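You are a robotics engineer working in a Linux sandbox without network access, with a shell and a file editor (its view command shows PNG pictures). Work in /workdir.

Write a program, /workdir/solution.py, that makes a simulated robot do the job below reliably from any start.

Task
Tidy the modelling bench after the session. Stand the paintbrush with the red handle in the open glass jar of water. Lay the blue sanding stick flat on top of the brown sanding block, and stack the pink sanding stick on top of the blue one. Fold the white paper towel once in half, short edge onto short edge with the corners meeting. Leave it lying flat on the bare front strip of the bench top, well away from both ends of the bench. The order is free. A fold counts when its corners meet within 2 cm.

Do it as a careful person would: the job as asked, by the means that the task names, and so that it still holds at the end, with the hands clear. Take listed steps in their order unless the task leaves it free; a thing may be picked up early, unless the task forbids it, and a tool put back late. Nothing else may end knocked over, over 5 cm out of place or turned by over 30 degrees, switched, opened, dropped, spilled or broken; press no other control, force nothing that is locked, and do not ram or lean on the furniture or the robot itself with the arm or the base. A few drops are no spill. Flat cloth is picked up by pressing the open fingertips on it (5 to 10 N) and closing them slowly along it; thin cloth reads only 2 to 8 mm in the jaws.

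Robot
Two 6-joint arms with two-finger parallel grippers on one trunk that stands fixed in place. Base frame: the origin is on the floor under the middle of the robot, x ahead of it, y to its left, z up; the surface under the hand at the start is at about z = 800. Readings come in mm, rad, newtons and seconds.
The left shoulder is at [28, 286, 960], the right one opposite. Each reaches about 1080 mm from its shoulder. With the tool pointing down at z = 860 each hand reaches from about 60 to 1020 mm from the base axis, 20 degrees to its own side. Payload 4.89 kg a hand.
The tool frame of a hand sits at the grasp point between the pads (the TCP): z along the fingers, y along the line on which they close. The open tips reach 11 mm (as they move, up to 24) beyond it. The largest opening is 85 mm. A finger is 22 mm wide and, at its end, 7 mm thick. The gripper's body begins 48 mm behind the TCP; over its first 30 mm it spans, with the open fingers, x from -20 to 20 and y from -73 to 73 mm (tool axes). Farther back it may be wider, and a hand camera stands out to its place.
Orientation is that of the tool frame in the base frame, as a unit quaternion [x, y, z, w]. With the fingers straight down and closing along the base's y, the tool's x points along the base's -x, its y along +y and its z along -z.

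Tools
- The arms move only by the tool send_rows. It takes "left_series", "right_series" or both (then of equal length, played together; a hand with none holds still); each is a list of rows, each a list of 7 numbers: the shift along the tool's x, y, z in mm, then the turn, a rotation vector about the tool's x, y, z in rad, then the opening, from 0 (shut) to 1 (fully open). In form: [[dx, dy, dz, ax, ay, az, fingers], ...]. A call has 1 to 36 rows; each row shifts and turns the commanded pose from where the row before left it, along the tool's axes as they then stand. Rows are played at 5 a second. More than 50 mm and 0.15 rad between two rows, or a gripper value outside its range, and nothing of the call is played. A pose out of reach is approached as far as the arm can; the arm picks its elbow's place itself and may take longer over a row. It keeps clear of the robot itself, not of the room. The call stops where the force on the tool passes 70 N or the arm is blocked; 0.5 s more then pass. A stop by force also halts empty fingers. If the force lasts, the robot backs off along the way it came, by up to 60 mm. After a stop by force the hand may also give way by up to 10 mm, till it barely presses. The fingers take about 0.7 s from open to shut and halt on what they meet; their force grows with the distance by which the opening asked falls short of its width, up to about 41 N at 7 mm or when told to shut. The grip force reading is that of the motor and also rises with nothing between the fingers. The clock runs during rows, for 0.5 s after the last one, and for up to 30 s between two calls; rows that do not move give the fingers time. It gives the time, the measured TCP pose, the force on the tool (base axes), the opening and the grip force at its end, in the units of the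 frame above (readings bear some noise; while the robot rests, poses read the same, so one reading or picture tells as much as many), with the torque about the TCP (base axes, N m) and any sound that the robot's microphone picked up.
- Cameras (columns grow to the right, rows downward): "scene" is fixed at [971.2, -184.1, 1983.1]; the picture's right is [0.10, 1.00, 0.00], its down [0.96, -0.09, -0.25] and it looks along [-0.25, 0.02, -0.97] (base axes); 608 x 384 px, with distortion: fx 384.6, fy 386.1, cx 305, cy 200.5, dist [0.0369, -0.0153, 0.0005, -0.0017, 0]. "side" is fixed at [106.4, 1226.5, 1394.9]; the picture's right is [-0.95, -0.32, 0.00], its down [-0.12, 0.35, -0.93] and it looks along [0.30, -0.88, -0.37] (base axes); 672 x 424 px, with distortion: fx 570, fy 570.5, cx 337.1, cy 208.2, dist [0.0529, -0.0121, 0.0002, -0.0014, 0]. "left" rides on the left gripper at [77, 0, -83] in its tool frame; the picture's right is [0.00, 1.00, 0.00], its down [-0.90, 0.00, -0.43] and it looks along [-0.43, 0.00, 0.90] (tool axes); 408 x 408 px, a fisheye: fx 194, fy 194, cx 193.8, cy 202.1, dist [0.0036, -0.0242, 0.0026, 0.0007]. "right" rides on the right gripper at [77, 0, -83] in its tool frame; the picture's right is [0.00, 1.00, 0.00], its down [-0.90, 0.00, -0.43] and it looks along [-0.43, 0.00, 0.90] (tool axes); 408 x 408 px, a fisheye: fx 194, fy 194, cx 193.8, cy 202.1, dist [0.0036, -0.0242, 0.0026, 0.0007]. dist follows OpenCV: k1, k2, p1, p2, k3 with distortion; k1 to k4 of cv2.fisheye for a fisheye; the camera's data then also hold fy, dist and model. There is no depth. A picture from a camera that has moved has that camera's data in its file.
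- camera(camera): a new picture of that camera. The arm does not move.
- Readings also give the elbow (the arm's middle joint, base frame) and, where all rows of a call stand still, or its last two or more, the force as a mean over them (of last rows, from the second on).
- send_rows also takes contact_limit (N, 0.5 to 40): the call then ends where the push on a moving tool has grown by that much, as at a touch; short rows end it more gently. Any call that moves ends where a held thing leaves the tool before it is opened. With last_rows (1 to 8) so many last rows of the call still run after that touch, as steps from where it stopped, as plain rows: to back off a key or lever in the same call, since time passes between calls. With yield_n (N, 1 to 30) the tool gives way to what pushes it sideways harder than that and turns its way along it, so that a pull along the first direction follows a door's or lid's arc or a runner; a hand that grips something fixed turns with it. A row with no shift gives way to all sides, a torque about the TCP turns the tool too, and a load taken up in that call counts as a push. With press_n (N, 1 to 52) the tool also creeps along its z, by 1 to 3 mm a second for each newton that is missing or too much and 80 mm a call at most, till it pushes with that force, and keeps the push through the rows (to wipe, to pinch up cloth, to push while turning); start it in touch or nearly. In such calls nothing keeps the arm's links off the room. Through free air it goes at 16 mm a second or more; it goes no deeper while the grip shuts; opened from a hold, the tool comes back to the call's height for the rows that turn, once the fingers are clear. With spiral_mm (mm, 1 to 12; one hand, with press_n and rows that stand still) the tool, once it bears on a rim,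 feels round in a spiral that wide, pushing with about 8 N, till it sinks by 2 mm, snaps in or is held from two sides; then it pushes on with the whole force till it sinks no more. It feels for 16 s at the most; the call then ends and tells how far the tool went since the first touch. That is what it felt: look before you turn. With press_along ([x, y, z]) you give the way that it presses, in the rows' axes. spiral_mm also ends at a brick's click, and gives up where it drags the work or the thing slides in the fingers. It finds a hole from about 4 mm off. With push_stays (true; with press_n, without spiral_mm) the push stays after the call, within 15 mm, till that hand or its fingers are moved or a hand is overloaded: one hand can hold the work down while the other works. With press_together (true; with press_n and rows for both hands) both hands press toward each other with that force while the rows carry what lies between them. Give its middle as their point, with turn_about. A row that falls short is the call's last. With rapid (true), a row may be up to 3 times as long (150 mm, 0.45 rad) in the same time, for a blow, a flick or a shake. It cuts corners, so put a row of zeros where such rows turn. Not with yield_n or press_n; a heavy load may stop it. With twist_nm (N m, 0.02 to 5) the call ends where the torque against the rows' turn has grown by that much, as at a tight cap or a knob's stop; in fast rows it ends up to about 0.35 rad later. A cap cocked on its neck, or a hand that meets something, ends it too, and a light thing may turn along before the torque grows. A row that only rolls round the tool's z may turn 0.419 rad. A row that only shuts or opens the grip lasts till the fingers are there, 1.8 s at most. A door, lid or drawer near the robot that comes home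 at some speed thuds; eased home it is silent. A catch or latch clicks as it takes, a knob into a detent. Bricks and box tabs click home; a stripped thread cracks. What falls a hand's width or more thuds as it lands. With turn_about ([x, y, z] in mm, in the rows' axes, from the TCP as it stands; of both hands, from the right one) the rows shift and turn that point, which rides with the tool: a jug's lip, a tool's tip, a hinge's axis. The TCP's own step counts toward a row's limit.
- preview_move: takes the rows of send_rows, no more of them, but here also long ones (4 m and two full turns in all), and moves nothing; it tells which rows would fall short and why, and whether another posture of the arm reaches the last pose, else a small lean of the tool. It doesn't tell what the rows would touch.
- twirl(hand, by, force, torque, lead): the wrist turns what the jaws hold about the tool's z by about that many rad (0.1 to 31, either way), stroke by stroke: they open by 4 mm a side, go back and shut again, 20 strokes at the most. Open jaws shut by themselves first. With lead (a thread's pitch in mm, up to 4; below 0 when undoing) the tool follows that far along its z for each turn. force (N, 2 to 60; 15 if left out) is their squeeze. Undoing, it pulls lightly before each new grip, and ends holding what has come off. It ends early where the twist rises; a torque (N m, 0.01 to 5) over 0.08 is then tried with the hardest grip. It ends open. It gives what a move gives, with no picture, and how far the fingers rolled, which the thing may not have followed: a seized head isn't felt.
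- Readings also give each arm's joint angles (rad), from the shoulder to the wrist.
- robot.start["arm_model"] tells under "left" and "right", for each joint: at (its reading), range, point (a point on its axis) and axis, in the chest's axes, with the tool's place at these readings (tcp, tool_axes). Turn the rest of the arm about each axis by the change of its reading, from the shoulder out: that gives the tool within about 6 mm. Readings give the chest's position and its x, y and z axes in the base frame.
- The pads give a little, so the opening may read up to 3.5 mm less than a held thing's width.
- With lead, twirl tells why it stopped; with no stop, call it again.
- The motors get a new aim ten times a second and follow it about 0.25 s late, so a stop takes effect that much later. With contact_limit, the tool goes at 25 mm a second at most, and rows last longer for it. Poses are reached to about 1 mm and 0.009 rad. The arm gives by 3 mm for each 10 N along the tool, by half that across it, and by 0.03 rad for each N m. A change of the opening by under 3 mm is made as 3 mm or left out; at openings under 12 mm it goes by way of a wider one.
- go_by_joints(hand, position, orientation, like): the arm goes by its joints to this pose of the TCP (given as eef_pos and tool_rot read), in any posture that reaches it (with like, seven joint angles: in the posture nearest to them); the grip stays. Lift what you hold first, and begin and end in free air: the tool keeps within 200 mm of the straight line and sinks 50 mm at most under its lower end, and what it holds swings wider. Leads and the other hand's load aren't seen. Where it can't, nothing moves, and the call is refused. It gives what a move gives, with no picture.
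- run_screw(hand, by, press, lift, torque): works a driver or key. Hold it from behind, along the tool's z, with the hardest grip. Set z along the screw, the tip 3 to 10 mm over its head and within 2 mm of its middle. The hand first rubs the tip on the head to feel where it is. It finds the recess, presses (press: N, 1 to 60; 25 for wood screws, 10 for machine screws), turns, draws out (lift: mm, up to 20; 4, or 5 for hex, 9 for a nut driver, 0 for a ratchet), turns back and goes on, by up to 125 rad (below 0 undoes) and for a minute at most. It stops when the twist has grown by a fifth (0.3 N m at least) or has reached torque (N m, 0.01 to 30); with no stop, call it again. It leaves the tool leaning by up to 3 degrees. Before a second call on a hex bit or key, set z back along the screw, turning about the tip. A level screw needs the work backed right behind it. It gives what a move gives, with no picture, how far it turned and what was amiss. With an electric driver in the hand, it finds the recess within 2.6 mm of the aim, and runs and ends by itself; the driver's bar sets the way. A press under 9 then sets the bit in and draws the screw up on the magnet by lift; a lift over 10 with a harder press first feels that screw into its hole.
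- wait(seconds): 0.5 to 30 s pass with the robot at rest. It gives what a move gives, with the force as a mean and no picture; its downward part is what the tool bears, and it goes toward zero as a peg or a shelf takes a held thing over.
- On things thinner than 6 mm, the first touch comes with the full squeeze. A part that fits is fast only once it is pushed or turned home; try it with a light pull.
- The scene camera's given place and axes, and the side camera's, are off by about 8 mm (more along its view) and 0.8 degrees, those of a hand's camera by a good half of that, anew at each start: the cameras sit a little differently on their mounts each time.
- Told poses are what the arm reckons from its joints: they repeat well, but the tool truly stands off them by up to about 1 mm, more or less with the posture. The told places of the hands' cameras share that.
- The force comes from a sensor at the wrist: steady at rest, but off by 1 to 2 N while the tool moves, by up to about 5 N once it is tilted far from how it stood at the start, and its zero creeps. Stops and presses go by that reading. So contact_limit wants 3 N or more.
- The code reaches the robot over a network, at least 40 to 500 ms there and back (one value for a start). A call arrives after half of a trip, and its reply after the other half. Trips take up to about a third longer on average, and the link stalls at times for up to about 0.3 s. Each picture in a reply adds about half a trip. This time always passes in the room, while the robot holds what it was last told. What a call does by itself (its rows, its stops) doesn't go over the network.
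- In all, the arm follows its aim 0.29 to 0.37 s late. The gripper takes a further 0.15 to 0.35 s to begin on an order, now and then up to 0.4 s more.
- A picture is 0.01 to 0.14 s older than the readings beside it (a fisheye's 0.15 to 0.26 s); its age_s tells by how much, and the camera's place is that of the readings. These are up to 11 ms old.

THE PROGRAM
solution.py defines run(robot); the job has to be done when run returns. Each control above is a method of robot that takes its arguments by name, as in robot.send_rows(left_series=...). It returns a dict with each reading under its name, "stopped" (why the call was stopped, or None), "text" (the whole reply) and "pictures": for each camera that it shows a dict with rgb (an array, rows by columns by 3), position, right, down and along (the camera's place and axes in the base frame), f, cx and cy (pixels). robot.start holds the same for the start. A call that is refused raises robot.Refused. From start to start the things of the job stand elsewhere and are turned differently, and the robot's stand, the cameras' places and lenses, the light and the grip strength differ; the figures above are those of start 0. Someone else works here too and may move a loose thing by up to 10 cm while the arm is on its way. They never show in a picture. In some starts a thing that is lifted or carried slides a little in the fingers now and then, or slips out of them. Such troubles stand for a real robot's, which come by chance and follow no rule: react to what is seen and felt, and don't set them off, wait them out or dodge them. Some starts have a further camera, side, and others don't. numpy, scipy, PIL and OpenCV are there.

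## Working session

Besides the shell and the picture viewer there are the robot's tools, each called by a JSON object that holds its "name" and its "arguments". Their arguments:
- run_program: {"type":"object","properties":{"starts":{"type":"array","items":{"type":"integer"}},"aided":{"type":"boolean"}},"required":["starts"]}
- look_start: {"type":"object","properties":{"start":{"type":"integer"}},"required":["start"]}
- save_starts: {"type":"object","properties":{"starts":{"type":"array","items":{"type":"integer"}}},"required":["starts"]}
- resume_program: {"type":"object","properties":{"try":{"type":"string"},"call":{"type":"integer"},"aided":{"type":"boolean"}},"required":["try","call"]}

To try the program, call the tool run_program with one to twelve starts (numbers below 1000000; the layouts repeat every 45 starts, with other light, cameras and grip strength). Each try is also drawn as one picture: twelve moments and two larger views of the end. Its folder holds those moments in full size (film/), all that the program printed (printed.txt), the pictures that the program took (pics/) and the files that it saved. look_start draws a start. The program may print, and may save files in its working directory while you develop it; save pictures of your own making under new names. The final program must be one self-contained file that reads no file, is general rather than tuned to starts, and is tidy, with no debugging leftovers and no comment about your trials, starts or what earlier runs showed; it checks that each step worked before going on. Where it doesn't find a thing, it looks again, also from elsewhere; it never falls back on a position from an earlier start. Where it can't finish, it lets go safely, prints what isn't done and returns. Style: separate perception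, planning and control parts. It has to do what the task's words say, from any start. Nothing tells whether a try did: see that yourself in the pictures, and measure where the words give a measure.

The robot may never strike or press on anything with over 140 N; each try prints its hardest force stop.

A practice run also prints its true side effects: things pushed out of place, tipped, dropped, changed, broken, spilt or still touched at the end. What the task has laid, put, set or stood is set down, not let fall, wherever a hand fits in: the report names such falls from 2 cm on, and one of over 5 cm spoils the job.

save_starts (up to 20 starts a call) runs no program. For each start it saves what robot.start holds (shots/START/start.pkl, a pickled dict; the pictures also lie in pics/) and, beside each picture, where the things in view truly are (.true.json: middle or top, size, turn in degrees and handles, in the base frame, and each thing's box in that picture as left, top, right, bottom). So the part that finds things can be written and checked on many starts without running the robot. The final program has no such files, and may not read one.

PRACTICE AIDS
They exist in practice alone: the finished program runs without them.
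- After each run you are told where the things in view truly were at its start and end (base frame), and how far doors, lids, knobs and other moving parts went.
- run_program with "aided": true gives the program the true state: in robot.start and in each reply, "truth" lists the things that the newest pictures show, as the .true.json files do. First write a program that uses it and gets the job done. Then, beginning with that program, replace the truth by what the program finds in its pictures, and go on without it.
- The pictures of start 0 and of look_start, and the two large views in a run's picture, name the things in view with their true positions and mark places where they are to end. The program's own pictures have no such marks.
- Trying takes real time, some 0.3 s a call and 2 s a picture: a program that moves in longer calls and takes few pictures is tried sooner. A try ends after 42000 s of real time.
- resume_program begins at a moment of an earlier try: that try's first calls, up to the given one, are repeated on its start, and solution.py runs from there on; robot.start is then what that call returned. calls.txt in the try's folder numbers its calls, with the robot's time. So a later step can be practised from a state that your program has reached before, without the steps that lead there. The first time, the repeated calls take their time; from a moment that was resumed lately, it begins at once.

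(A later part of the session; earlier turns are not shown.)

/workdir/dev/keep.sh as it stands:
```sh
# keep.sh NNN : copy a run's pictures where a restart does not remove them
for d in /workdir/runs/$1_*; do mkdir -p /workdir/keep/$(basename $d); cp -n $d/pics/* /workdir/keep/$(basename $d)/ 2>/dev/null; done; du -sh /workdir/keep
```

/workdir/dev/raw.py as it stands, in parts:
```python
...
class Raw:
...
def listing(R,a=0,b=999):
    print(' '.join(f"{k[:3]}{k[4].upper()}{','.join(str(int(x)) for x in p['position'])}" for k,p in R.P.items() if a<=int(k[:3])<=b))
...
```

View /workdir/view/a.png

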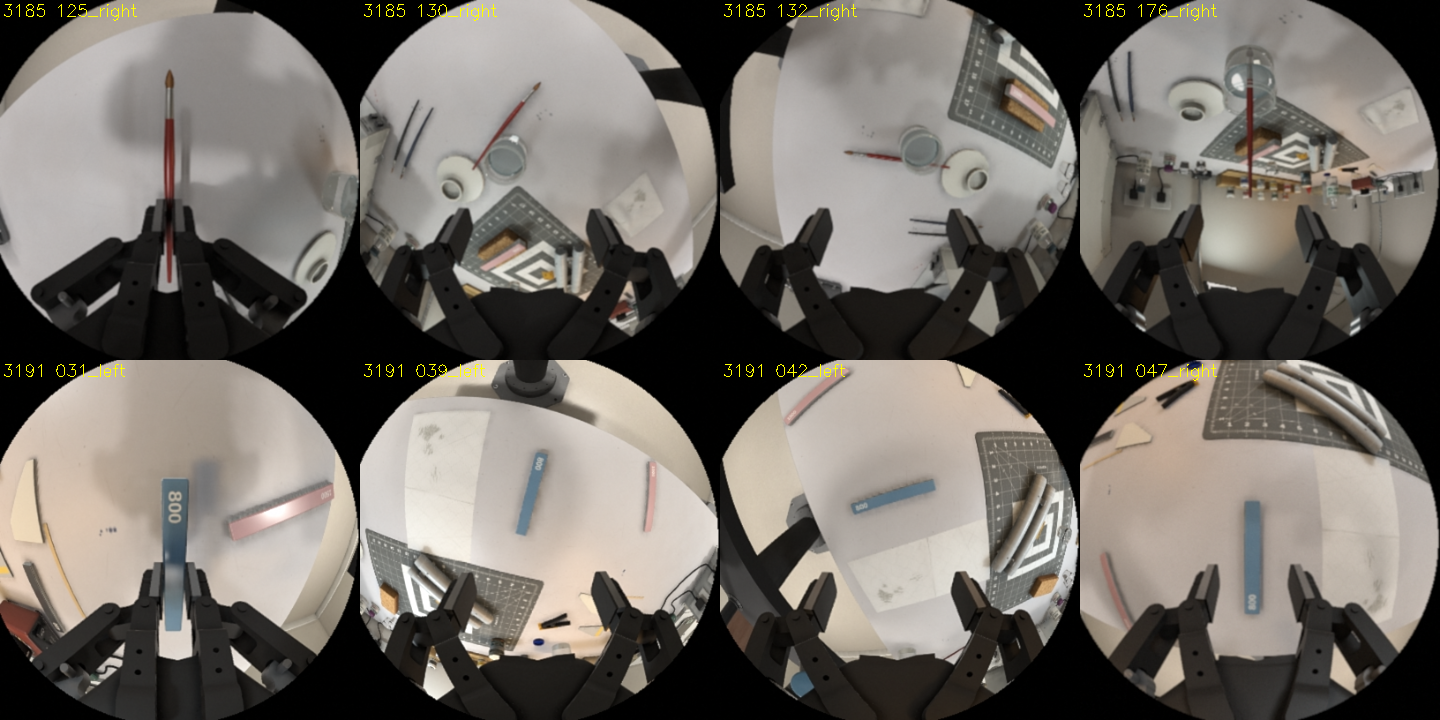

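{"name": "run_program", "arguments": {"starts": [3150,3151,3153,3154,3155,3156,3157,3158,3159,3160,3161,3162]}}

```text
start 3150: the program ran to its end; ended at 295 s after 131 calls; force stops 0; side effects: none; picture: runs/039_start3150/film.png
truly, at the start (base frame, mm): wide brush middle [520.0, -399.0, 804.0], turned 165.0 degrees; rinse jar middle [661.0, -426.0, 837.0], turned -100.0 degrees; medium sanding stick middle [467.0, 245.0, 804.0], turned 130.0 degrees; coarse sanding block middle [967.0, -163.0, 817.0], turned -157.0 degrees; fine sanding stick middle [528.0, 447.0, 804.0], turned 157.0 degrees; paper towel middle [570.0, 0.0, 801.0], its own corners [[436.0, -86.0, 803.0], [714.0, -69.0, 804.0], [705.0, 86.0, 800.0], [426.0, 69.0, 803.0]], 100% lying open; bench front top [545.0, -50.0, 800.0], turned -90.0 degrees; twin booster model middle [803.0, 47.0, 818.0], turned -126.0 degrees
truly, at the end (base frame, mm): wide brush middle [687.0, -424.0, 883.0], turned 180.0 degrees; rinse jar middle [661.0, -426.0, 837.0], turned -100.0 degrees; medium sanding stick middle [967.0, -162.0, 836.0], turned 23.0 degrees; coarse sanding block middle [967.0, -163.0, 817.0], turned -157.0 degrees; fine sanding stick middle [966.0, -163.0, 844.0], turned 23.0 degrees; paper towel middle [568.0, -1.0, 802.0], its own corners [[506.0, -79.0, 803.0], [503.0, -81.0, 800.0], [497.0, 73.0, 800.0], [504.0, 76.0, 804.0]], 50% lying open; bench front top [545.0, -50.0, 800.0], turned -90.0 degrees; paint shaker plug middle [550.0, 803.0, 880.0], turned 0.0 degrees; vice screw bar middle [395.0, -840.0, 846.0], turned to 0.0 degrees (shut 0.0, open 200.0); vice jaw middle [482.0, -840.0, 850.0], slid to 0.0 (shut 0.0, open 80.0); paint shaker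 cord middle [666.0, 704.0, 807.0]; stirring stick middle [715.0, 470.0, 801.0], turned -87.0 degrees; reflector lamp plug middle [665.0, 803.0, 880.0], turned 0.0 degrees
truly, parts that move: black clamp handle turns from 0 (shut) to 40 (open) degrees: -0 at the start, -0 to -0 on the way, -0 at the end; booth fan switch turns from -13 (shut) to 13 (open) degrees: -13 at the start, -13 to -13 on the way, -13 at the end; booth light switch turns from -13 (shut) to 13 (open) degrees: -13 at the start, -13 to -13 on the way, -13 at the end; daylight lamp switch turns from -13 (shut) to 13 (open) degrees: 13 at the start, 13 to 13 on the way, 13 at the end; vice screw bar turns from 0 (shut) to 200 (open) degrees: 0 at the start, 0 to 0 on the way, 0 at the end; vice jaw slides from 0 (shut) to 80 (open) mm: 0 at the start, 0 to 0 on the way, 0 at the end; shaker switch turns from -13 (shut) to 13 (open) degrees: -13 at the start, -13 to -13 on the way, -13 at the end
The bench is tidy.

start 3151: the program ran to its end; ended at 303 s after 114 calls; force stops 0; side effects: none; picture: runs/039_start3151/film.png
truly, at the start (base frame, mm): wide brush middle [714.0, -342.0, 804.0], turned 94.0 degrees; rinse jar middle [583.0, -463.0, 837.0], turned -12.0 degrees; medium sanding stick middle [500.0, 365.0, 804.0], turned -144.0 degrees; coarse sanding block middle [893.0, -247.0, 817.0], turned 168.0 degrees; fine sanding stick middle [665.0, 289.0, 804.0], turned -149.0 degrees; paper towel middle [620.0, -50.0, 801.0], its own corners [[486.0, -136.0, 803.0], [764.0, -119.0, 804.0], [755.0, 36.0, 800.0], [476.0, 19.0, 803.0]], 100% lying open; bench front top [595.0, -100.0, 800.0], turned -90.0 degrees
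truly, at the end (base frame, mm): wide brush middle [608.0, -466.0, 883.0], turned 176.0 degrees; rinse jar middle [583.0, -463.0, 837.0], turned -12.0 degrees; medium sanding stick middle [893.0, -246.0, 836.0], turned 168.0 degrees; coarse sanding block middle [893.0, -247.0, 817.0], turned 168.0 degrees; fine sanding stick middle [893.0, -246.0, 844.0], turned 168.0 degrees; paper towel middle [606.0, -2.0, 801.0], its own corners [[544.0, -81.0, 804.0], [541.0, -79.0, 800.0], [541.0, 76.0, 800.0], [540.0, 74.0, 804.0]], 47% lying open; bench front top [595.0, -100.0, 800.0], turned -90.0 degrees; paint shaker plug middle [600.0, 753.0, 880.0], turned 0.0 degrees; reflector lamp plug middle [715.0, 753.0, 880.0], turned 0.0 degrees; paint shaker cord middle [716.0, 654.0, 807.0]; vice screw bar middle [445.0, -890.0, 846.0], turned to 0.0 degrees (shut 0.0, open 200.0); vice jaw middle [532.0, -890.0, 850.0], slid to 0.0 (shut 0.0, open 80.0)
truly, parts that move: black clamp handle turns from 0 (shut) to 40 (open) degrees: -0 at the start, -0 to -0 on the way, -0 at the end; booth fan switch turns from -13 (shut) to 13 (open) degrees: -13 at the start, -13 to -13 on the way, -13 at the end; booth light switch turns from -13 (shut) to 13 (open) degrees: -13 at the start, -13 to -13 on the way, -13 at the end; shaker switch turns from -13 (shut) to 13 (open) degrees: -13 at the start, -13 to -13 on the way, -13 at the end; vice jaw slides from 0 (shut) to 80 (open) mm: 0 at the start, 0 to 0 on the way, 0 at the end; vice screw bar turns from 0 (shut) to 200 (open) degrees: 0 at the start, 0 to 0 on the way, 0 at the end
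The bench is tidy.

start 3153: the program ran to its end; ended at 256 s after 112 calls; force stops 0; side effects: none; picture: runs/039_start3153/film.png
truly, at the start (base frame, mm): wide brush middle [598.0, -203.0, 804.0], turned 162.0 degrees; rinse jar middle [513.0, -385.0, 837.0], turned -35.0 degrees; medium sanding stick middle [485.0, 434.0, 804.0], turned 5.0 degrees; coarse sanding block middle [793.0, -195.0, 817.0], turned -35.0 degrees; fine sanding stick middle [533.0, 282.0, 804.0], turned -61.0 degrees; paper towel middle [570.0, 0.0, 801.0], its own corners [[436.0, -86.0, 803.0], [714.0, -69.0, 804.0], [705.0, 86.0, 800.0], [426.0, 69.0, 803.0]], 100% lying open; bench front top [545.0, -50.0, 800.0], turned -90.0 degrees; display base middle [780.0, -325.0, 810.0], turned -90.0 degrees; round brush middle [801.0, -444.0, 804.0], turned 4.0 degrees; booth fan switch middle [804.0, -536.0, 831.0], turned to -13.0 degrees (shut -13.0, open 13.0); fine brush middle [810.0, -477.0, 804.0], turned 7.0 degrees
truly, at the end (base frame, mm): wide brush middle [533.0, -401.0, 883.0], turned 139.0 degrees; rinse jar middle [513.0, -385.0, 837.0], turned -35.0 degrees; medium sanding stick middle [794.0, -195.0, 836.0], turned 129.0 degrees; coarse sanding block middle [793.0, -195.0, 817.0], turned -35.0 degrees; fine sanding stick middle [794.0, -194.0, 844.0], turned -51.0 degrees; paper towel middle [570.0, -1.0, 801.0], its own corners [[507.0, -77.0, 803.0], [502.0, -79.0, 800.0], [500.0, 76.0, 800.0], [508.0, 78.0, 804.0]], 49% lying open; bench front top [545.0, -50.0, 800.0], turned -90.0 degrees; paint shaker plug middle [550.0, 803.0, 880.0], turned 0.0 degrees; vice screw bar middle [395.0, -840.0, 846.0], turned to 0.0 degrees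 (shut 0.0, open 200.0); vice jaw middle [482.0, -840.0, 850.0], slid to 0.0 (shut 0.0, open 80.0); paint shaker cord middle [666.0, 704.0, 807.0]; stirring stick middle [715.0, 470.0, 801.0], turned -87.0 degrees
truly, parts that move: booth fan switch turns from -13 (shut) to 13 (open) degrees: -13 at the start, -13 to -13 on the way, -13 at the end; black clamp handle turns from 0 (shut) to 40 (open) degrees: -0 at the start, -0 to -0 on the way, -0 at the end; booth light switch turns from -13 (shut) to 13 (open) degrees: -13 at the start, -13 to -13 on the way, -13 at the end; vice screw bar turns from 0 (shut) to 200 (open) degrees: 0 at the start, 0 to 0 on the way, 0 at the end; vice jaw slides from 0 (shut) to 80 (open) mm: 0 at the start, 0 to 0 on the way, 0 at the end; shaker switch turns from -13 (shut) to 13 (open) degrees: -13 at the start, -13 to -13 on the way, -13 at the end
The bench is tidy.

start 3154: the program ran to its end; ended at 320 s after 134 calls; force stops 0; side effects: none; picture: runs/039_start3154/film.png
truly, at the start (base frame, mm): wide brush middle [525.0, -290.0, 804.0], turned 38.0 degrees; rinse jar middle [677.0, -352.0, 837.0], turned -58.0 degrees; medium sanding stick middle [526.0, 261.0, 804.0], turned 16.0 degrees; coarse sanding block middle [830.0, -236.0, 817.0], turned 59.0 degrees; fine sanding stick middle [580.0, 403.0, 804.0], turned 19.0 degrees; paper towel middle [620.0, -50.0, 801.0], its own corners [[486.0, -136.0, 803.0], [764.0, -119.0, 804.0], [755.0, 36.0, 800.0], [476.0, 18.0, 803.0]], 100% lying open; bench front top [595.0, -100.0, 800.0], turned -90.0 degrees; unpainted model wing middle [800.0, 325.0, 802.0], turned -95.0 degrees
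truly, at the end (base frame, mm): wide brush middle [702.0, -350.0, 883.0], turned -174.0 degrees; rinse jar middle [677.0, -352.0, 837.0], turned -58.0 degrees; medium sanding stick middle [832.0, -236.0, 836.0], turned 59.0 degrees; coarse sanding block middle [830.0, -236.0, 817.0], turned 59.0 degrees; fine sanding stick middle [832.0, -237.0, 844.0], turned 59.0 degrees; paper towel middle [607.0, 0.0, 802.0], its own corners [[541.0, -76.0, 804.0], [543.0, -78.0, 800.0], [544.0, 78.0, 800.0], [542.0, 79.0, 804.0]], 49% lying open; bench front top [595.0, -100.0, 800.0], turned -90.0 degrees; paint shaker plug middle [600.0, 753.0, 880.0], turned 0.0 degrees; reflector lamp plug middle [715.0, 753.0, 880.0], turned 0.0 degrees; paint shaker cord middle [716.0, 654.0, 807.0]; vice screw bar middle [445.0, -890.0, 846.0], turned to 0.0 degrees (shut 0.0, open 200.0)
truly, parts that move: black clamp handle turns from 0 (shut) to 40 (open) degrees: -0 at the start, -0 to -0 on the way, -0 at the end; booth fan switch turns from -13 (shut) to 13 (open) degrees: -13 at the start, -13 to -13 on the way, -13 at the end; booth light switch turns from -13 (shut) to 13 (open) degrees: -13 at the start, -13 to -13 on the way, -13 at the end; shaker switch turns from -13 (shut) to 13 (open) degrees: -13 at the start, -13 to -13 on the way, -13 at the end; vice jaw slides from 0 (shut) to 80 (open) mm: 0 at the start, 0 to 0 on the way, 0 at the end; vice screw bar turns from 0 (shut) to 200 (open) degrees: 0 at the start, 0 to 0 on the way, 0 at the end
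The bench is tidy.

start 3155: the program ran to its end; ended at 262 s after 111 calls; force stops 0; side effects: none; picture: runs/039_start3155/film.png
truly, at the start (base frame, mm): wide brush middle [530.0, -399.0, 804.0], turned 87.0 degrees; rinse jar middle [672.0, -233.0, 837.0], turned 89.0 degrees; medium sanding stick middle [693.0, 284.0, 804.0], turned -95.0 degrees; coarse sanding block middle [885.0, -154.0, 817.0], turned -148.0 degrees; fine sanding stick middle [650.0, 179.0, 804.0], turned -7.0 degrees; paper towel middle [620.0, 0.0, 801.0], its own corners [[486.0, -86.0, 803.0], [764.0, -69.0, 804.0], [755.0, 86.0, 800.0], [476.0, 68.0, 803.0]], 100% lying open; bench front top [595.0, -50.0, 800.0], turned -90.0 degrees
truly, at the end (base frame, mm): wide brush middle [697.0, -227.0, 883.0], turned -163.0 degrees; rinse jar middle [672.0, -233.0, 837.0], turned 89.0 degrees; medium sanding stick middle [883.0, -155.0, 836.0], turned -148.0 degrees; coarse sanding block middle [885.0, -154.0, 817.0], turned -148.0 degrees; fine sanding stick middle [882.0, -155.0, 844.0], turned -148.0 degrees; paper towel middle [600.0, -2.0, 801.0], its own corners [[539.0, -81.0, 804.0], [533.0, -78.0, 800.0], [535.0, 77.0, 800.0], [535.0, 74.0, 804.0]], 47% lying open; bench front top [595.0, -50.0, 800.0], turned -90.0 degrees; paint shaker plug middle [600.0, 803.0, 880.0], turned 0.0 degrees; vice screw bar middle [445.0, -840.0, 846.0], turned to 0.0 degrees (shut 0.0, open 200.0); vice jaw middle [532.0, -840.0, 850.0], slid to 0.0 (shut 0.0, open 80.0)
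truly, parts that move: black clamp handle turns from 0 (shut) to 40 (open) degrees: -0 at the start, -0 to -0 on the way, -0 at the end; booth fan switch turns from -13 (shut) to 13 (open) degrees: -13 at the start, -13 to -13 on the way, -13 at the end; booth light switch turns from -13 (shut) to 13 (open) degrees: -13 at the start, -13 to -13 on the way, -13 at the end; vice jaw slides from 0 (shut) to 80 (open) mm: 0 at the start, 0 to 0 on the way, 0 at the end; vice screw bar turns from 0 (shut) to 200 (open) degrees: 0 at the start, 0 to 0 on the way, 0 at the end
The bench is tidy.

start 3156: the program ran to its end; ended at 265 s after 114 calls; force stops 0; side effects: none; picture: runs/039_start3156/film.png
truly, at the start (base frame, mm): wide brush middle [661.0, -442.0, 804.0], turned 137.0 degrees; rinse jar middle [488.0, -466.0, 837.0], turned -152.0 degrees; medium sanding stick middle [656.0, 249.0, 804.0], turned -164.0 degrees; coarse sanding block middle [1003.0, -237.0, 817.0], turned -141.0 degrees; fine sanding stick middle [569.0, 412.0, 804.0], turned 52.0 degrees; paper towel middle [620.0, -50.0, 801.0], its own corners [[486.0, -136.0, 803.0], [764.0, -119.0, 804.0], [755.0, 36.0, 800.0], [476.0, 19.0, 803.0]], 100% lying open; bench front top [595.0, -100.0, 800.0], turned -90.0 degrees; display base middle [830.0, -375.0, 810.0], turned -90.0 degrees; round brush middle [851.0, -494.0, 804.0], turned 4.0 degrees; booth fan switch middle [854.0, -586.0, 831.0], turned to -13.0 degrees (shut -13.0, open 13.0); fine brush middle [860.0, -527.0, 804.0], turned 7.0 degrees
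truly, at the end (base frame, mm): wide brush middle [505.0, -485.0, 883.0], turned 131.0 degrees; rinse jar middle [488.0, -466.0, 837.0], turned -152.0 degrees; medium sanding stick middle [1002.0, -237.0, 836.0], turned -141.0 degrees; coarse sanding block middle [1003.0, -237.0, 817.0], turned -141.0 degrees; fine sanding stick middle [1001.0, -238.0, 844.0], turned 39.0 degrees; paper towel middle [604.0, -1.0, 801.0], its own corners [[541.0, -83.0, 804.0], [542.0, -76.0, 800.0], [545.0, 79.0, 800.0], [532.0, 72.0, 804.0]], 47% lying open; bench front top [595.0, -100.0, 800.0], turned -90.0 degrees; paint shaker cord middle [716.0, 654.0, 807.0]; vice screw bar middle [445.0, -890.0, 846.0], turned to 0.0 degrees (shut 0.0, open 200.0)
truly, parts that move: booth fan switch turns from -13 (shut) to 13 (open) degrees: -13 at the start, -13 to -13 on the way, -13 at the end; black clamp handle turns from 0 (shut) to 40 (open) degrees: -0 at the start, -0 to -0 on the way, -0 at the end; booth light switch turns from -13 (shut) to 13 (open) degrees: -13 at the start, -13 to -13 on the way, -13 at the end; daylight lamp switch turns from -13 (shut) to 13 (open) degrees: 13 at the start, 13 to 13 on the way, 13 at the end; vice jaw slides from 0 (shut) to 80 (open) mm: 0 at the start, 0 to 0 on the way, 0 at the end; vice screw bar turns from 0 (shut) to 200 (open) degrees: 0 at the start, 0 to 0 on the way, 0 at the end
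The bench is tidy.

start 3157: the program ran to its end; ended at 299 s after 130 calls; force stops 0; side effects: none; picture: runs/039_start3157/film.png
truly, at the start (base frame, mm): wide brush middle [599.0, -482.0, 804.0], turned -82.0 degrees; rinse jar middle [483.0, -426.0, 837.0], turned -35.0 degrees; medium sanding stick middle [673.0, 298.0, 804.0], turned -79.0 degrees; coarse sanding block middle [856.0, -205.0, 817.0], turned 145.0 degrees; fine sanding stick middle [584.0, 454.0, 804.0], turned 171.0 degrees; paper towel middle [570.0, -50.0, 801.0], its own corners [[436.0, -136.0, 803.0], [714.0, -119.0, 804.0], [705.0, 36.0, 800.0], [426.0, 19.0, 803.0]], 100% lying open; bench front top [545.0, -100.0, 800.0], turned -90.0 degrees; display base middle [780.0, -375.0, 810.0], turned -90.0 degrees; round brush middle [801.0, -494.0, 804.0], turned 4.0 degrees; booth fan switch middle [803.0, -586.0, 831.0], turned to -13.0 degrees (shut -13.0, open 13.0); fine brush middle [810.0, -527.0, 804.0], turned 7.0 degrees; booth light switch middle [803.0, -614.0, 831.0], turned to -13.0 degrees (shut -13.0, open 13.0); unpainted model wing middle [750.0, 325.0, 802.0], turned -95.0 degrees; twin booster model middle [803.0, -4.0, 818.0], turned -126.0 degrees; black clamp handle middle [825.0, 255.0, 807.0], turned to -0.0 degrees (shut 0.0, open 40.0); spring clamp middle [837.0, 267.0, 807.0], turned -52.0 degrees
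truly, at the end (base frame, mm): wide brush middle [500.0, -445.0, 883.0], turned 134.0 degrees; rinse jar middle [483.0, -426.0, 837.0], turned -35.0 degrees; medium sanding stick middle [855.0, -204.0, 836.0], turned 145.0 degrees; coarse sanding block middle [856.0, -205.0, 817.0], turned 145.0 degrees; fine sanding stick middle [856.0, -203.0, 844.0], turned -34.0 degrees; paper towel middle [567.0, -51.0, 801.0], its own corners [[503.0, -127.0, 804.0], [500.0, -130.0, 800.0], [497.0, 25.0, 800.0], [504.0, 28.0, 804.0]], 51% lying open; bench front top [545.0, -100.0, 800.0], turned -90.0 degrees; paint shaker plug middle [550.0, 753.0, 880.0], turned 0.0 degrees; reflector lamp plug middle [665.0, 753.0, 880.0], turned 0.0 degrees; paint shaker cord middle [666.0, 654.0, 807.0]; stirring stick middle [715.0, 420.0, 801.0], turned -87.0 degrees; vice screw bar middle [395.0, -890.0, 846.0], turned to 0.0 degrees (shut 0.0, open 200.0); vice jaw middle [482.0, -890.0, 850.0], slid to 0.0 (shut 0.0, open 80.0); reflector lamp cord middle [708.0, 709.0, 809.0]
truly, parts that move: booth fan switch turns from -13 (shut) to 13 (open) degrees: -13 at the start, -13 to -13 on the way, -13 at the end; booth light switch turns from -13 (shut) to 13 (open) degrees: -13 at the start, -13 to -13 on the way, -13 at the end; black clamp handle turns from 0 (shut) to 40 (open) degrees: -0 at the start, -0 to -0 on the way, -0 at the end; shaker switch turns from -13 (shut) to 13 (open) degrees: -13 at the start, -13 to -13 on the way, -13 at the end; vice screw bar turns from 0 (shut) to 200 (open) degrees: 0 at the start, 0 to 0 on the way, 0 at the end; vice jaw slides from 0 (shut) to 80 (open) mm: 0 at the start, 0 to 0 on the way, 0 at the end; shaker jar holder turns from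 -50 (shut) to 50 (open) degrees: 0 at the start, 0 to 0 on the way, 0 at the end
The bench is tidy.

start 3158: the program ran to its end; ended at 237 s after 113 calls; force stops 0; side effects: none; picture: runs/039_start3158/film.png
truly, at the start (base frame, mm): wide brush middle [293.0, -295.0, 804.0], turned -49.0 degrees; rinse jar middle [367.0, -475.0, 837.0], turned 106.0 degrees; medium sanding stick middle [284.0, 264.0, 804.0], turned -11.0 degrees; coarse sanding block middle [727.0, -245.0, 817.0], turned 167.0 degrees; fine sanding stick middle [426.0, 373.0, 804.0], turned 19.0 degrees; paper towel middle [370.0, -50.0, 801.0], its own corners [[236.0, -136.0, 803.0], [514.0, -119.0, 804.0], [505.0, 36.0, 800.0], [226.0, 19.0, 803.0]], 100% lying open; bench front top [345.0, -100.0, 800.0], turned -90.0 degrees; twin booster model middle [603.0, -3.0, 818.0], turned -126.0 degrees; curled sandpaper middle [660.0, -27.0, 804.0], its own corners [[660.0, 2.0, 802.0], [634.0, -38.0, 802.0], [661.0, -55.0, 802.0], [687.0, -15.0, 802.0]], 100% lying open; display base middle [580.0, -375.0, 810.0], turned -90.0 degrees; cutting mat middle [672.0, -49.0, 801.0], turned -90.0 degrees; round brush middle [601.0, -494.0, 804.0], turned 4.0 degrees; booth fan switch middle [604.0, -586.0, 831.0], turned to -13.0 degrees (shut -13.0, open 13.0); fine brush middle [610.0, -527.0, 804.0], turned 7.0 degrees; booth light switch middle [604.0, -614.0, 831.0], turned to -13.0 degrees (shut -13.0, open 13.0); black clamp handle middle [625.0, 255.0, 807.0], turned to -0.0 degrees (shut 0.0, open 40.0)
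truly, at the end (base frame, mm): wide brush middle [382.0, -455.0, 883.0], turned -126.0 degrees; rinse jar middle [367.0, -475.0, 837.0], turned 106.0 degrees; medium sanding stick middle [724.0, -248.0, 836.0], turned 167.0 degrees; coarse sanding block middle [728.0, -246.0, 817.0], turned 167.0 degrees; fine sanding stick middle [726.0, -247.0, 844.0], turned -13.0 degrees; paper towel middle [368.0, -52.0, 802.0], its own corners [[307.0, -131.0, 803.0], [304.0, -133.0, 800.0], [299.0, 22.0, 800.0], [303.0, 24.0, 804.0]], 51% lying open; bench front top [345.0, -100.0, 800.0], turned -90.0 degrees; paint shaker cord middle [466.0, 654.0, 807.0]; stirring stick middle [515.0, 420.0, 801.0], turned -87.0 degrees; shaker switch middle [598.0, 516.0, 832.0], turned to -13.0 degrees (shut -13.0, open 13.0); booth fan switch middle [604.0, -586.0, 831.0], turned to -13.0 degrees (shut -13.0, open 13.0); coarse sanding stick middle [575.0, 470.0, 804.0], turned -93.0 degrees; booth light switch middle [604.0, -614.0, 831.0], turned to -13.0 degrees (shut -13.0, open 13.0); shaker jar holder middle [665.0, 550.0, 872.0], turned to 0.0 degrees (shut -50.0, open 50.0); round brush middle [601.0, -494.0, 804.0], turned 4.0 degrees; fine brush middle [610.0, -527.0, 804.0], turned 7.0 degrees
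truly, parts that move: booth fan switch turns from -13 (shut) to 13 (open) degrees: -13 at the start, -13 to -13 on the way, -13 at the end; booth light switch turns from -13 (shut) to 13 (open) degrees: -13 at the start, -13 to -13 on the way, -13 at the end; black clamp handle turns from 0 (shut) to 40 (open) degrees: -0 at the start, -0 to -0 on the way, -0 at the end; shaker switch turns from -13 (shut) to 13 (open) degrees: -13 at the start, -13 to -13 on the way, -13 at the end; shaker jar holder turns from -50 (shut) to 50 (open) degrees: 0 at the start, 0 to 0 on the way, 0 at the end; daylight lamp switch turns from -13 (shut) to 13 (open) degrees: 13 at the start, 13 to 13 on the way, 13 at the end
The bench is tidy.

start 3159: the program ran to its end; ended at 255 s after 113 calls; force stops 0; side effects: none; picture: runs/039_start3159/film.png
truly, at the start (base frame, mm): wide brush middle [465.0, -483.0, 804.0], turned -163.0 degrees; rinse jar middle [518.0, -254.0, 837.0], turned 145.0 degrees; medium sanding stick middle [418.0, 226.0, 804.0], turned 156.0 degrees; coarse sanding block middle [722.0, -194.0, 817.0], turned 89.0 degrees; fine sanding stick middle [433.0, 457.0, 804.0], turned -58.0 degrees; paper towel middle [520.0, 0.0, 801.0], its own corners [[386.0, -86.0, 803.0], [664.0, -69.0, 804.0], [655.0, 86.0, 800.0], [376.0, 69.0, 803.0]], 100% lying open; bench front top [495.0, -50.0, 800.0], turned -90.0 degrees; display base middle [730.0, -325.0, 810.0], turned -90.0 degrees
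truly, at the end (base frame, mm): wide brush middle [543.0, -256.0, 883.0], turned 177.0 degrees; rinse jar middle [518.0, -254.0, 837.0], turned 145.0 degrees; medium sanding stick middle [723.0, -192.0, 836.0], turned 89.0 degrees; coarse sanding block middle [722.0, -194.0, 817.0], turned 89.0 degrees; fine sanding stick middle [724.0, -196.0, 844.0], turned 88.0 degrees; paper towel middle [519.0, -1.0, 802.0], its own corners [[454.0, -82.0, 804.0], [458.0, -79.0, 800.0], [457.0, 76.0, 800.0], [448.0, 73.0, 804.0]], 47% lying open; bench front top [495.0, -50.0, 800.0], turned -90.0 degrees; paint shaker plug middle [500.0, 803.0, 880.0], turned 0.0 degrees; stirring stick middle [665.0, 470.0, 801.0], turned -87.0 degrees; paint shaker cord middle [616.0, 704.0, 807.0]; vice jaw middle [432.0, -840.0, 850.0], slid to 0.0 (shut 0.0, open 80.0); vice screw bar middle [345.0, -840.0, 846.0], turned to 0.0 degrees (shut 0.0, open 200.0); reflector lamp plug middle [615.0, 803.0, 880.0], turned 0.0 degrees; coarse sanding stick middle [725.0, 520.0, 804.0], turned -93.0 degrees; unpainted model wing middle [700.0, 375.0, 802.0], turned -95.0 degrees; shaker switch middle [748.0, 566.0, 832.0], turned to -13.0 degrees (shut -13.0, open 13.0)
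truly, parts that move: black clamp handle turns from 0 (shut) to 40 (open) degrees: -0 at the start, -0 to -0 on the way, -0 at the end; booth fan switch turns from -13 (shut) to 13 (open) degrees: -13 at the start, -13 to -13 on the way, -13 at the end; booth light switch turns from -13 (shut) to 13 (open) degrees: -13 at the start, -13 to -13 on the way, -13 at the end; vice jaw slides from 0 (shut) to 80 (open) mm: 0 at the start, 0 to 0 on the way, 0 at the end; vice screw bar turns from 0 (shut) to 200 (open) degrees: 0 at the start, 0 to 0 on the way, 0 at the end; shaker switch turns from -13 (shut) to 13 (open) degrees: -13 at the start, -13 to -13 on the way, -13 at the end
The bench is tidy.

start 3160: the program ran to its end; ended at 299 s after 134 calls; force stops 0; side effects: none; picture: runs/039_start3160/film.png
truly, at the start (base frame, mm): wide brush middle [314.0, -467.0, 804.0], turned 69.0 degrees; rinse jar middle [500.0, -469.0, 837.0], turned 67.0 degrees; medium sanding stick middle [368.0, 419.0, 804.0], turned -178.0 degrees; coarse sanding block middle [634.0, -185.0, 817.0], turned 90.0 degrees; fine sanding stick middle [376.0, 326.0, 804.0], turned 38.0 degrees; paper towel middle [420.0, 0.0, 801.0], its own corners [[286.0, -86.0, 803.0], [564.0, -69.0, 804.0], [555.0, 86.0, 800.0], [276.0, 69.0, 803.0]], 100% lying open; bench front top [395.0, -50.0, 800.0], turned -90.0 degrees; twin booster model middle [653.0, 46.0, 818.0], turned -126.0 degrees; curled sandpaper middle [710.0, 23.0, 804.0], its own corners [[710.0, 52.0, 802.0], [684.0, 12.0, 802.0], [711.0, -6.0, 802.0], [737.0, 35.0, 802.0]], 100% lying open; display base middle [630.0, -325.0, 810.0], turned -90.0 degrees; cutting mat middle [722.0, 1.0,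 801.0], turned -90.0 degrees; primer jar lid middle [828.0, 186.0, 853.0], turned -73.0 degrees; black clamp handle middle [675.0, 305.0, 807.0], turned to -0.0 degrees (shut 0.0, open 40.0); spring clamp middle [687.0, 317.0, 807.0], turned -52.0 degrees; round brush middle [651.0, -444.0, 804.0], turned 4.0 degrees; flat sandpaper middle [706.0, 301.0, 800.0], its own corners [[679.0, 316.0, 800.0], [701.0, 271.0, 800.0], [732.0, 286.0, 800.0], [710.0, 331.0, 800.0]], 100% lying open
truly, at the end (base frame, mm): wide brush middle [522.0, -481.0, 883.0], turned 152.0 degrees; rinse jar middle [500.0, -469.0, 837.0], turned 67.0 degrees; medium sanding stick middle [635.0, -183.0, 836.0], turned -91.0 degrees; coarse sanding block middle [634.0, -185.0, 817.0], turned 90.0 degrees; fine sanding stick middle [635.0, -184.0, 844.0], turned -90.0 degrees; paper towel middle [416.0, 0.0, 802.0], its own corners [[353.0, -80.0, 804.0], [352.0, -78.0, 800.0], [351.0, 77.0, 800.0], [349.0, 75.0, 804.0]], 47% lying open; bench front top [395.0, -50.0, 800.0], turned -90.0 degrees; stirring stick middle [565.0, 470.0, 801.0], turned -87.0 degrees; paint shaker cord middle [516.0, 704.0, 807.0]; shaker switch middle [648.0, 566.0, 832.0], turned to -13.0 degrees (shut -13.0, open 13.0); coarse sanding stick middle [625.0, 520.0, 804.0], turned -93.0 degrees; booth fan switch middle [654.0, -536.0, 831.0], turned to -13.0 degrees (shut -13.0, open 13.0); unpainted model wing middle [600.0, 375.0, 802.0], turned -95.0 degrees; fine brush middle [660.0, -477.0, 804.0], turned 7.0 degrees; round brush middle [651.0, -444.0, 804.0], turned 4.0 degrees; shaker jar holder middle [715.0, 600.0, 872.0], turned to 0.0 degrees (shut -50.0, open 50.0)
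truly, parts that move: black clamp handle turns from 0 (shut) to 40 (open) degrees: -0 at the start, -0 to -0 on the way, -0 at the end; booth fan switch turns from -13 (shut) to 13 (open) degrees: -13 at the start, -13 to -13 on the way, -13 at the end; vice jaw slides from 0 (shut) to 80 (open) mm: 0 at the start, 0 to 0 on the way, 0 at the end; shaker switch turns from -13 (shut) to 13 (open) degrees: -13 at the start, -13 to -13 on the way, -13 at the end; shaker jar holder turns from -50 (shut) to 50 (open) degrees: 0 at the start, 0 to 0 on the way, 0 at the end; booth light switch turns from -13 (shut) to 13 (open) degrees: -13 at the start, -13 to -13 on the way, -13 at the end; vice screw bar turns from 0 (shut) to 200 (open) degrees: 0 at the start, 0 to 0 on the way, 0 at the end
Setback: stopped in row 32 (right hand): the held thing left the tool; the commanded pose is now the measured one
The bench is tidy.

start 3161: the program ran to its end; ended at 321 s after 134 calls; force stops 0; side effects: none; picture: runs/039_start3161/film.png
truly, at the start (base frame, mm): wide brush middle [542.0, -291.0, 804.0], turned -82.0 degrees; rinse jar middle [558.0, -535.0, 837.0], turned -148.0 degrees; medium sanding stick middle [677.0, 229.0, 804.0], turned 86.0 degrees; coarse sanding block middle [1039.0, -203.0, 817.0], turned 127.0 degrees; fine sanding stick middle [502.0, 463.0, 804.0], turned 62.0 degrees; paper towel middle [620.0, -50.0, 801.0], its own corners [[486.0, -136.0, 803.0], [764.0, -119.0, 804.0], [755.0, 36.0, 800.0], [476.0, 19.0, 803.0]], 100% lying open; bench front top [595.0, -100.0, 800.0], turned -90.0 degrees
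truly, at the end (base frame, mm): wide brush middle [583.0, -541.0, 883.0], turned 166.0 degrees; rinse jar middle [558.0, -535.0, 837.0], turned -148.0 degrees; medium sanding stick middle [1039.0, -203.0, 836.0], turned 22.0 degrees; coarse sanding block middle [1039.0, -203.0, 817.0], turned 127.0 degrees; fine sanding stick middle [1039.0, -202.0, 844.0], turned 23.0 degrees; paper towel middle [605.0, -1.0, 802.0], its own corners [[544.0, -84.0, 804.0], [543.0, -77.0, 800.0], [545.0, 78.0, 800.0], [534.0, 71.0, 804.0]], 47% lying open; bench front top [595.0, -100.0, 800.0], turned -90.0 degrees; paint shaker plug middle [600.0, 753.0, 880.0], turned 0.0 degrees; reflector lamp plug middle [715.0, 753.0, 880.0], turned 0.0 degrees; paint shaker cord middle [716.0, 654.0, 807.0]; vice screw bar middle [445.0, -890.0, 846.0], turned to 0.0 degrees (shut 0.0, open 200.0)
truly, parts that move: black clamp handle turns from 0 (shut) to 40 (open) degrees: -0 at the start, -0 to -0 on the way, -0 at the end; booth fan switch turns from -13 (shut) to 13 (open) degrees: -13 at the start, -13 to -13 on the way, -13 at the end; booth light switch turns from -13 (shut) to 13 (open) degrees: -13 at the start, -13 to -13 on the way, -13 at the end; daylight lamp switch turns from -13 (shut) to 13 (open) degrees: 13 at the start, 13 to 13 on the way, 13 at the end; vice screw bar turns from 0 (shut) to 200 (open) degrees: 0 at the start, 0 to 0 on the way, 0 at the end; shaker switch turns from -13 (shut) to 13 (open) degrees: -13 at the start, -13 to -13 on the way, -13 at the end; vice jaw slides from 0 (shut) to 80 (open) mm: 0 at the start, 0 to 0 on the way, 0 at the end
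The bench is tidy.

start 3162: the program ran to its end; ended at 276 s after 111 calls; force stops 0; side effects: none; picture: runs/039_start3162/film.png
truly, at the start (base frame, mm): wide brush middle [501.0, -287.0, 804.0], turned -140.0 degrees; rinse jar middle [407.0, -447.0, 837.0], turned 24.0 degrees; medium sanding stick middle [557.0, 248.0, 804.0], turned 53.0 degrees; coarse sanding block middle [748.0, -135.0, 817.0], turned 21.0 degrees; fine sanding stick middle [406.0, 371.0, 804.0], turned 147.0 degrees; paper towel middle [520.0, 0.0, 801.0], its own corners [[386.0, -86.0, 803.0], [664.0, -69.0, 804.0], [655.0, 86.0, 800.0], [376.0, 69.0, 803.0]], 100% lying open; bench front top [495.0, -50.0, 800.0], turned -90.0 degrees; twin booster model middle [753.0, 46.0, 818.0], turned -126.0 degrees; black clamp handle middle [775.0, 305.0, 807.0], turned to -0.0 degrees (shut 0.0, open 40.0)
truly, at the end (base frame, mm): wide brush middle [420.0, -425.0, 883.0], turned -119.0 degrees; rinse jar middle [407.0, -447.0, 837.0], turned 24.0 degrees; medium sanding stick middle [747.0, -135.0, 836.0], turned 21.0 degrees; coarse sanding block middle [748.0, -135.0, 817.0], turned 21.0 degrees; fine sanding stick middle [747.0, -135.0, 844.0], turned -160.0 degrees; paper towel middle [520.0, -1.0, 802.0], its own corners [[458.0, -79.0, 804.0], [455.0, -83.0, 800.0], [448.0, 72.0, 800.0], [457.0, 76.0, 804.0]], 50% lying open; bench front top [495.0, -50.0, 800.0], turned -90.0 degrees; paint shaker plug middle [500.0, 803.0, 880.0], turned 0.0 degrees; stirring stick middle [665.0, 470.0, 801.0], turned -87.0 degrees; paint shaker cord middle [616.0, 704.0, 807.0]; vice jaw middle [432.0, -840.0, 850.0], slid to 0.0 (shut 0.0, open 80.0);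 vice screw bar middle [345.0, -840.0, 846.0], turned to 0.0 degrees (shut 0.0, open 200.0); reflector lamp plug middle [615.0, 803.0, 880.0], turned 0.0 degrees; coarse sanding stick middle [725.0, 520.0, 804.0], turned -93.0 degrees; unpainted model wing middle [700.0, 375.0, 802.0], turned -95.0 degrees; shaker switch middle [748.0, 566.0, 832.0], turned to -13.0 degrees (shut -13.0, open 13.0)
truly, parts that move: black clamp handle turns from 0 (shut) to 40 (open) degrees: -0 at the start, -0 to -0 on the way, -0 at the end; booth fan switch turns from -13 (shut) to 13 (open) degrees: -13 at the start, -13 to -13 on the way, -13 at the end; booth light switch turns from -13 (shut) to 13 (open) degrees: -13 at the start, -13 to -13 on the way, -13 at the end; shaker switch turns from -13 (shut) to 13 (open) degrees: -13 at the start, -13 to -13 on the way, -13 at the end; vice jaw slides from 0 (shut) to 80 (open) mm: 0 at the start, 0 to 0 on the way, 0 at the end; vice screw bar turns from 0 (shut) to 200 (open) degrees: 0 at the start, 0 to 0 on the way, 0 at the end
The bench is tidy.
```

```bash
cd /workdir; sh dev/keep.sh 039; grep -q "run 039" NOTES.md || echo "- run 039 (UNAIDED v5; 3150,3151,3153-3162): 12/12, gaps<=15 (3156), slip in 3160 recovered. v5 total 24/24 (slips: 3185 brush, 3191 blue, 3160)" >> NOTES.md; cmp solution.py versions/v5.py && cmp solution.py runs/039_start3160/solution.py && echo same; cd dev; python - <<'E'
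from raw import *
R=Raw('039_start3160'); listing(R,8,200)
E
```

```text
1.3G	/workdir/keep
same
010L560,101,1066 011R564,-106,1066 014L340,329,1156 015R341,-379,1155 020L445,419,983 022L445,421,949 029L444,420,938 033L570,-144,996 035L634,-110,968 041L634,-109,1011 046R434,372,980 048R438,372,949 055R435,373,937 063R438,-266,1076 065R438,-166,1076 069L372,-206,983 071L371,-204,949 079L371,-206,938 081L676,-220,1007 083L635,-255,976 090L635,-260,1017 094R598,-222,1075 097R648,-134,1075 099L407,136,1037 100R428,-138,1036 103L407,137,963 104R428,-139,961 117L420,138,1037 118R420,-141,1035 122R311,-467,1011 124R313,-468,977 131R314,-468,965 133R418,-422,1041 135R418,-422,1018 145R385,-406,1020 148R598,-222,1075 150R620,-135,1076 152R384,-35,1076 155R407,49,1076 157R463,-506,1138 159R487,-419,1136
```

View /workdir/runs/039_start3160/film.png

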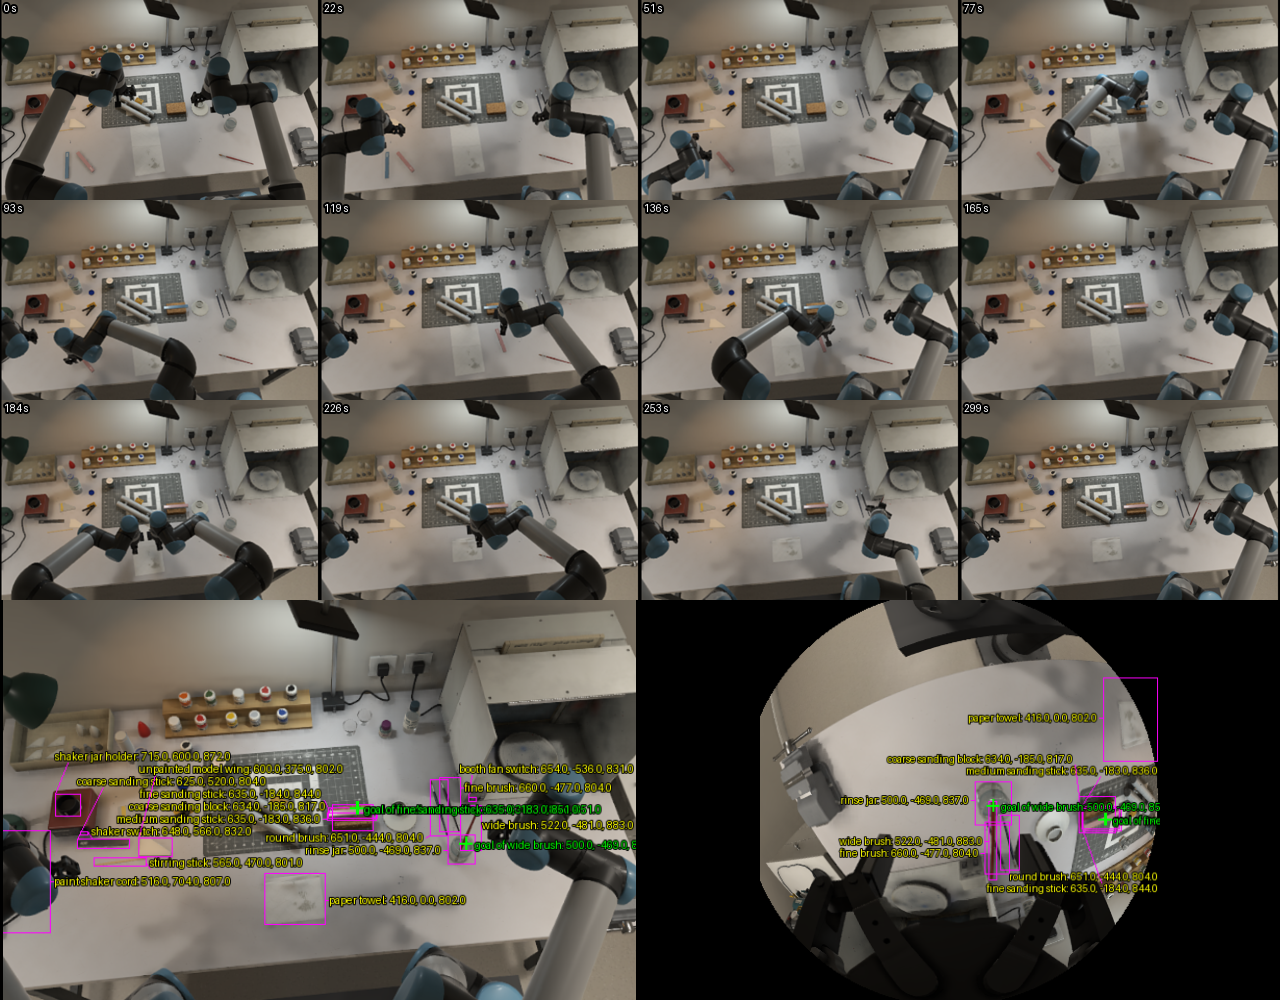

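```bash
cd /workdir; grep -n -E "open\(|pickle|json|truth|imwrite|np\.save|TODO|debug|trial|\bstart [0-9]|\brun [0-9]" solution.py; echo "--- prints"; grep -n "print(" solution.py; echo "--- imports"; grep -n -E "^(import|from) " solution.py; python - <<'E'
import ast,re
s=open('/workdir/solution.py').read(); t=ast.parse(s)
names=[n.name for n in ast.walk(t) if isinstance(n,(ast.FunctionDef,ast.ClassDef))]+[x.id for n in t.body if isinstance(n,ast.Assign) for g in n.targets for x in ast.walk(g) if isinstance(x,ast.Name)]
print('unused:',[n for n in set(names) if len(re.findall(r'\b'+n+r'\b',s))<2 and n not in('run','__init__')])
E
cat runs/03[89]_start*/printed.txt | sed 's/row [0-9]*/row N/' | sort | uniq -c
```

```text
--- prints
100:def footprint(size, spacing=10.0):
232:        colours = self.colours_at(footprint((400, 400), 16) + (point[0], point[1], BENCH_Z))
843:    return apply(pose, footprint(size, 7.0) + UP * size[2])
1642:                print(lost)
1645:                print("Setback:", trouble)
1699:    print("Not done: " + "; ".join(undone) if undone else "The bench is tidy.")
--- imports
6:import itertools
7:from contextlib import suppress
9:import cv2
10:import numpy as np
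11:from scipy import ndimage
12:from scipy.spatial.transform import Rotation, Slerp
unused: []
      1 Setback: stopped in row N (left hand): the held thing left the tool; the commanded pose is now the measured one
      2 Setback: stopped in row N (right hand): the held thing left the tool; the commanded pose is now the measured one
     24 The bench is tidy.
```

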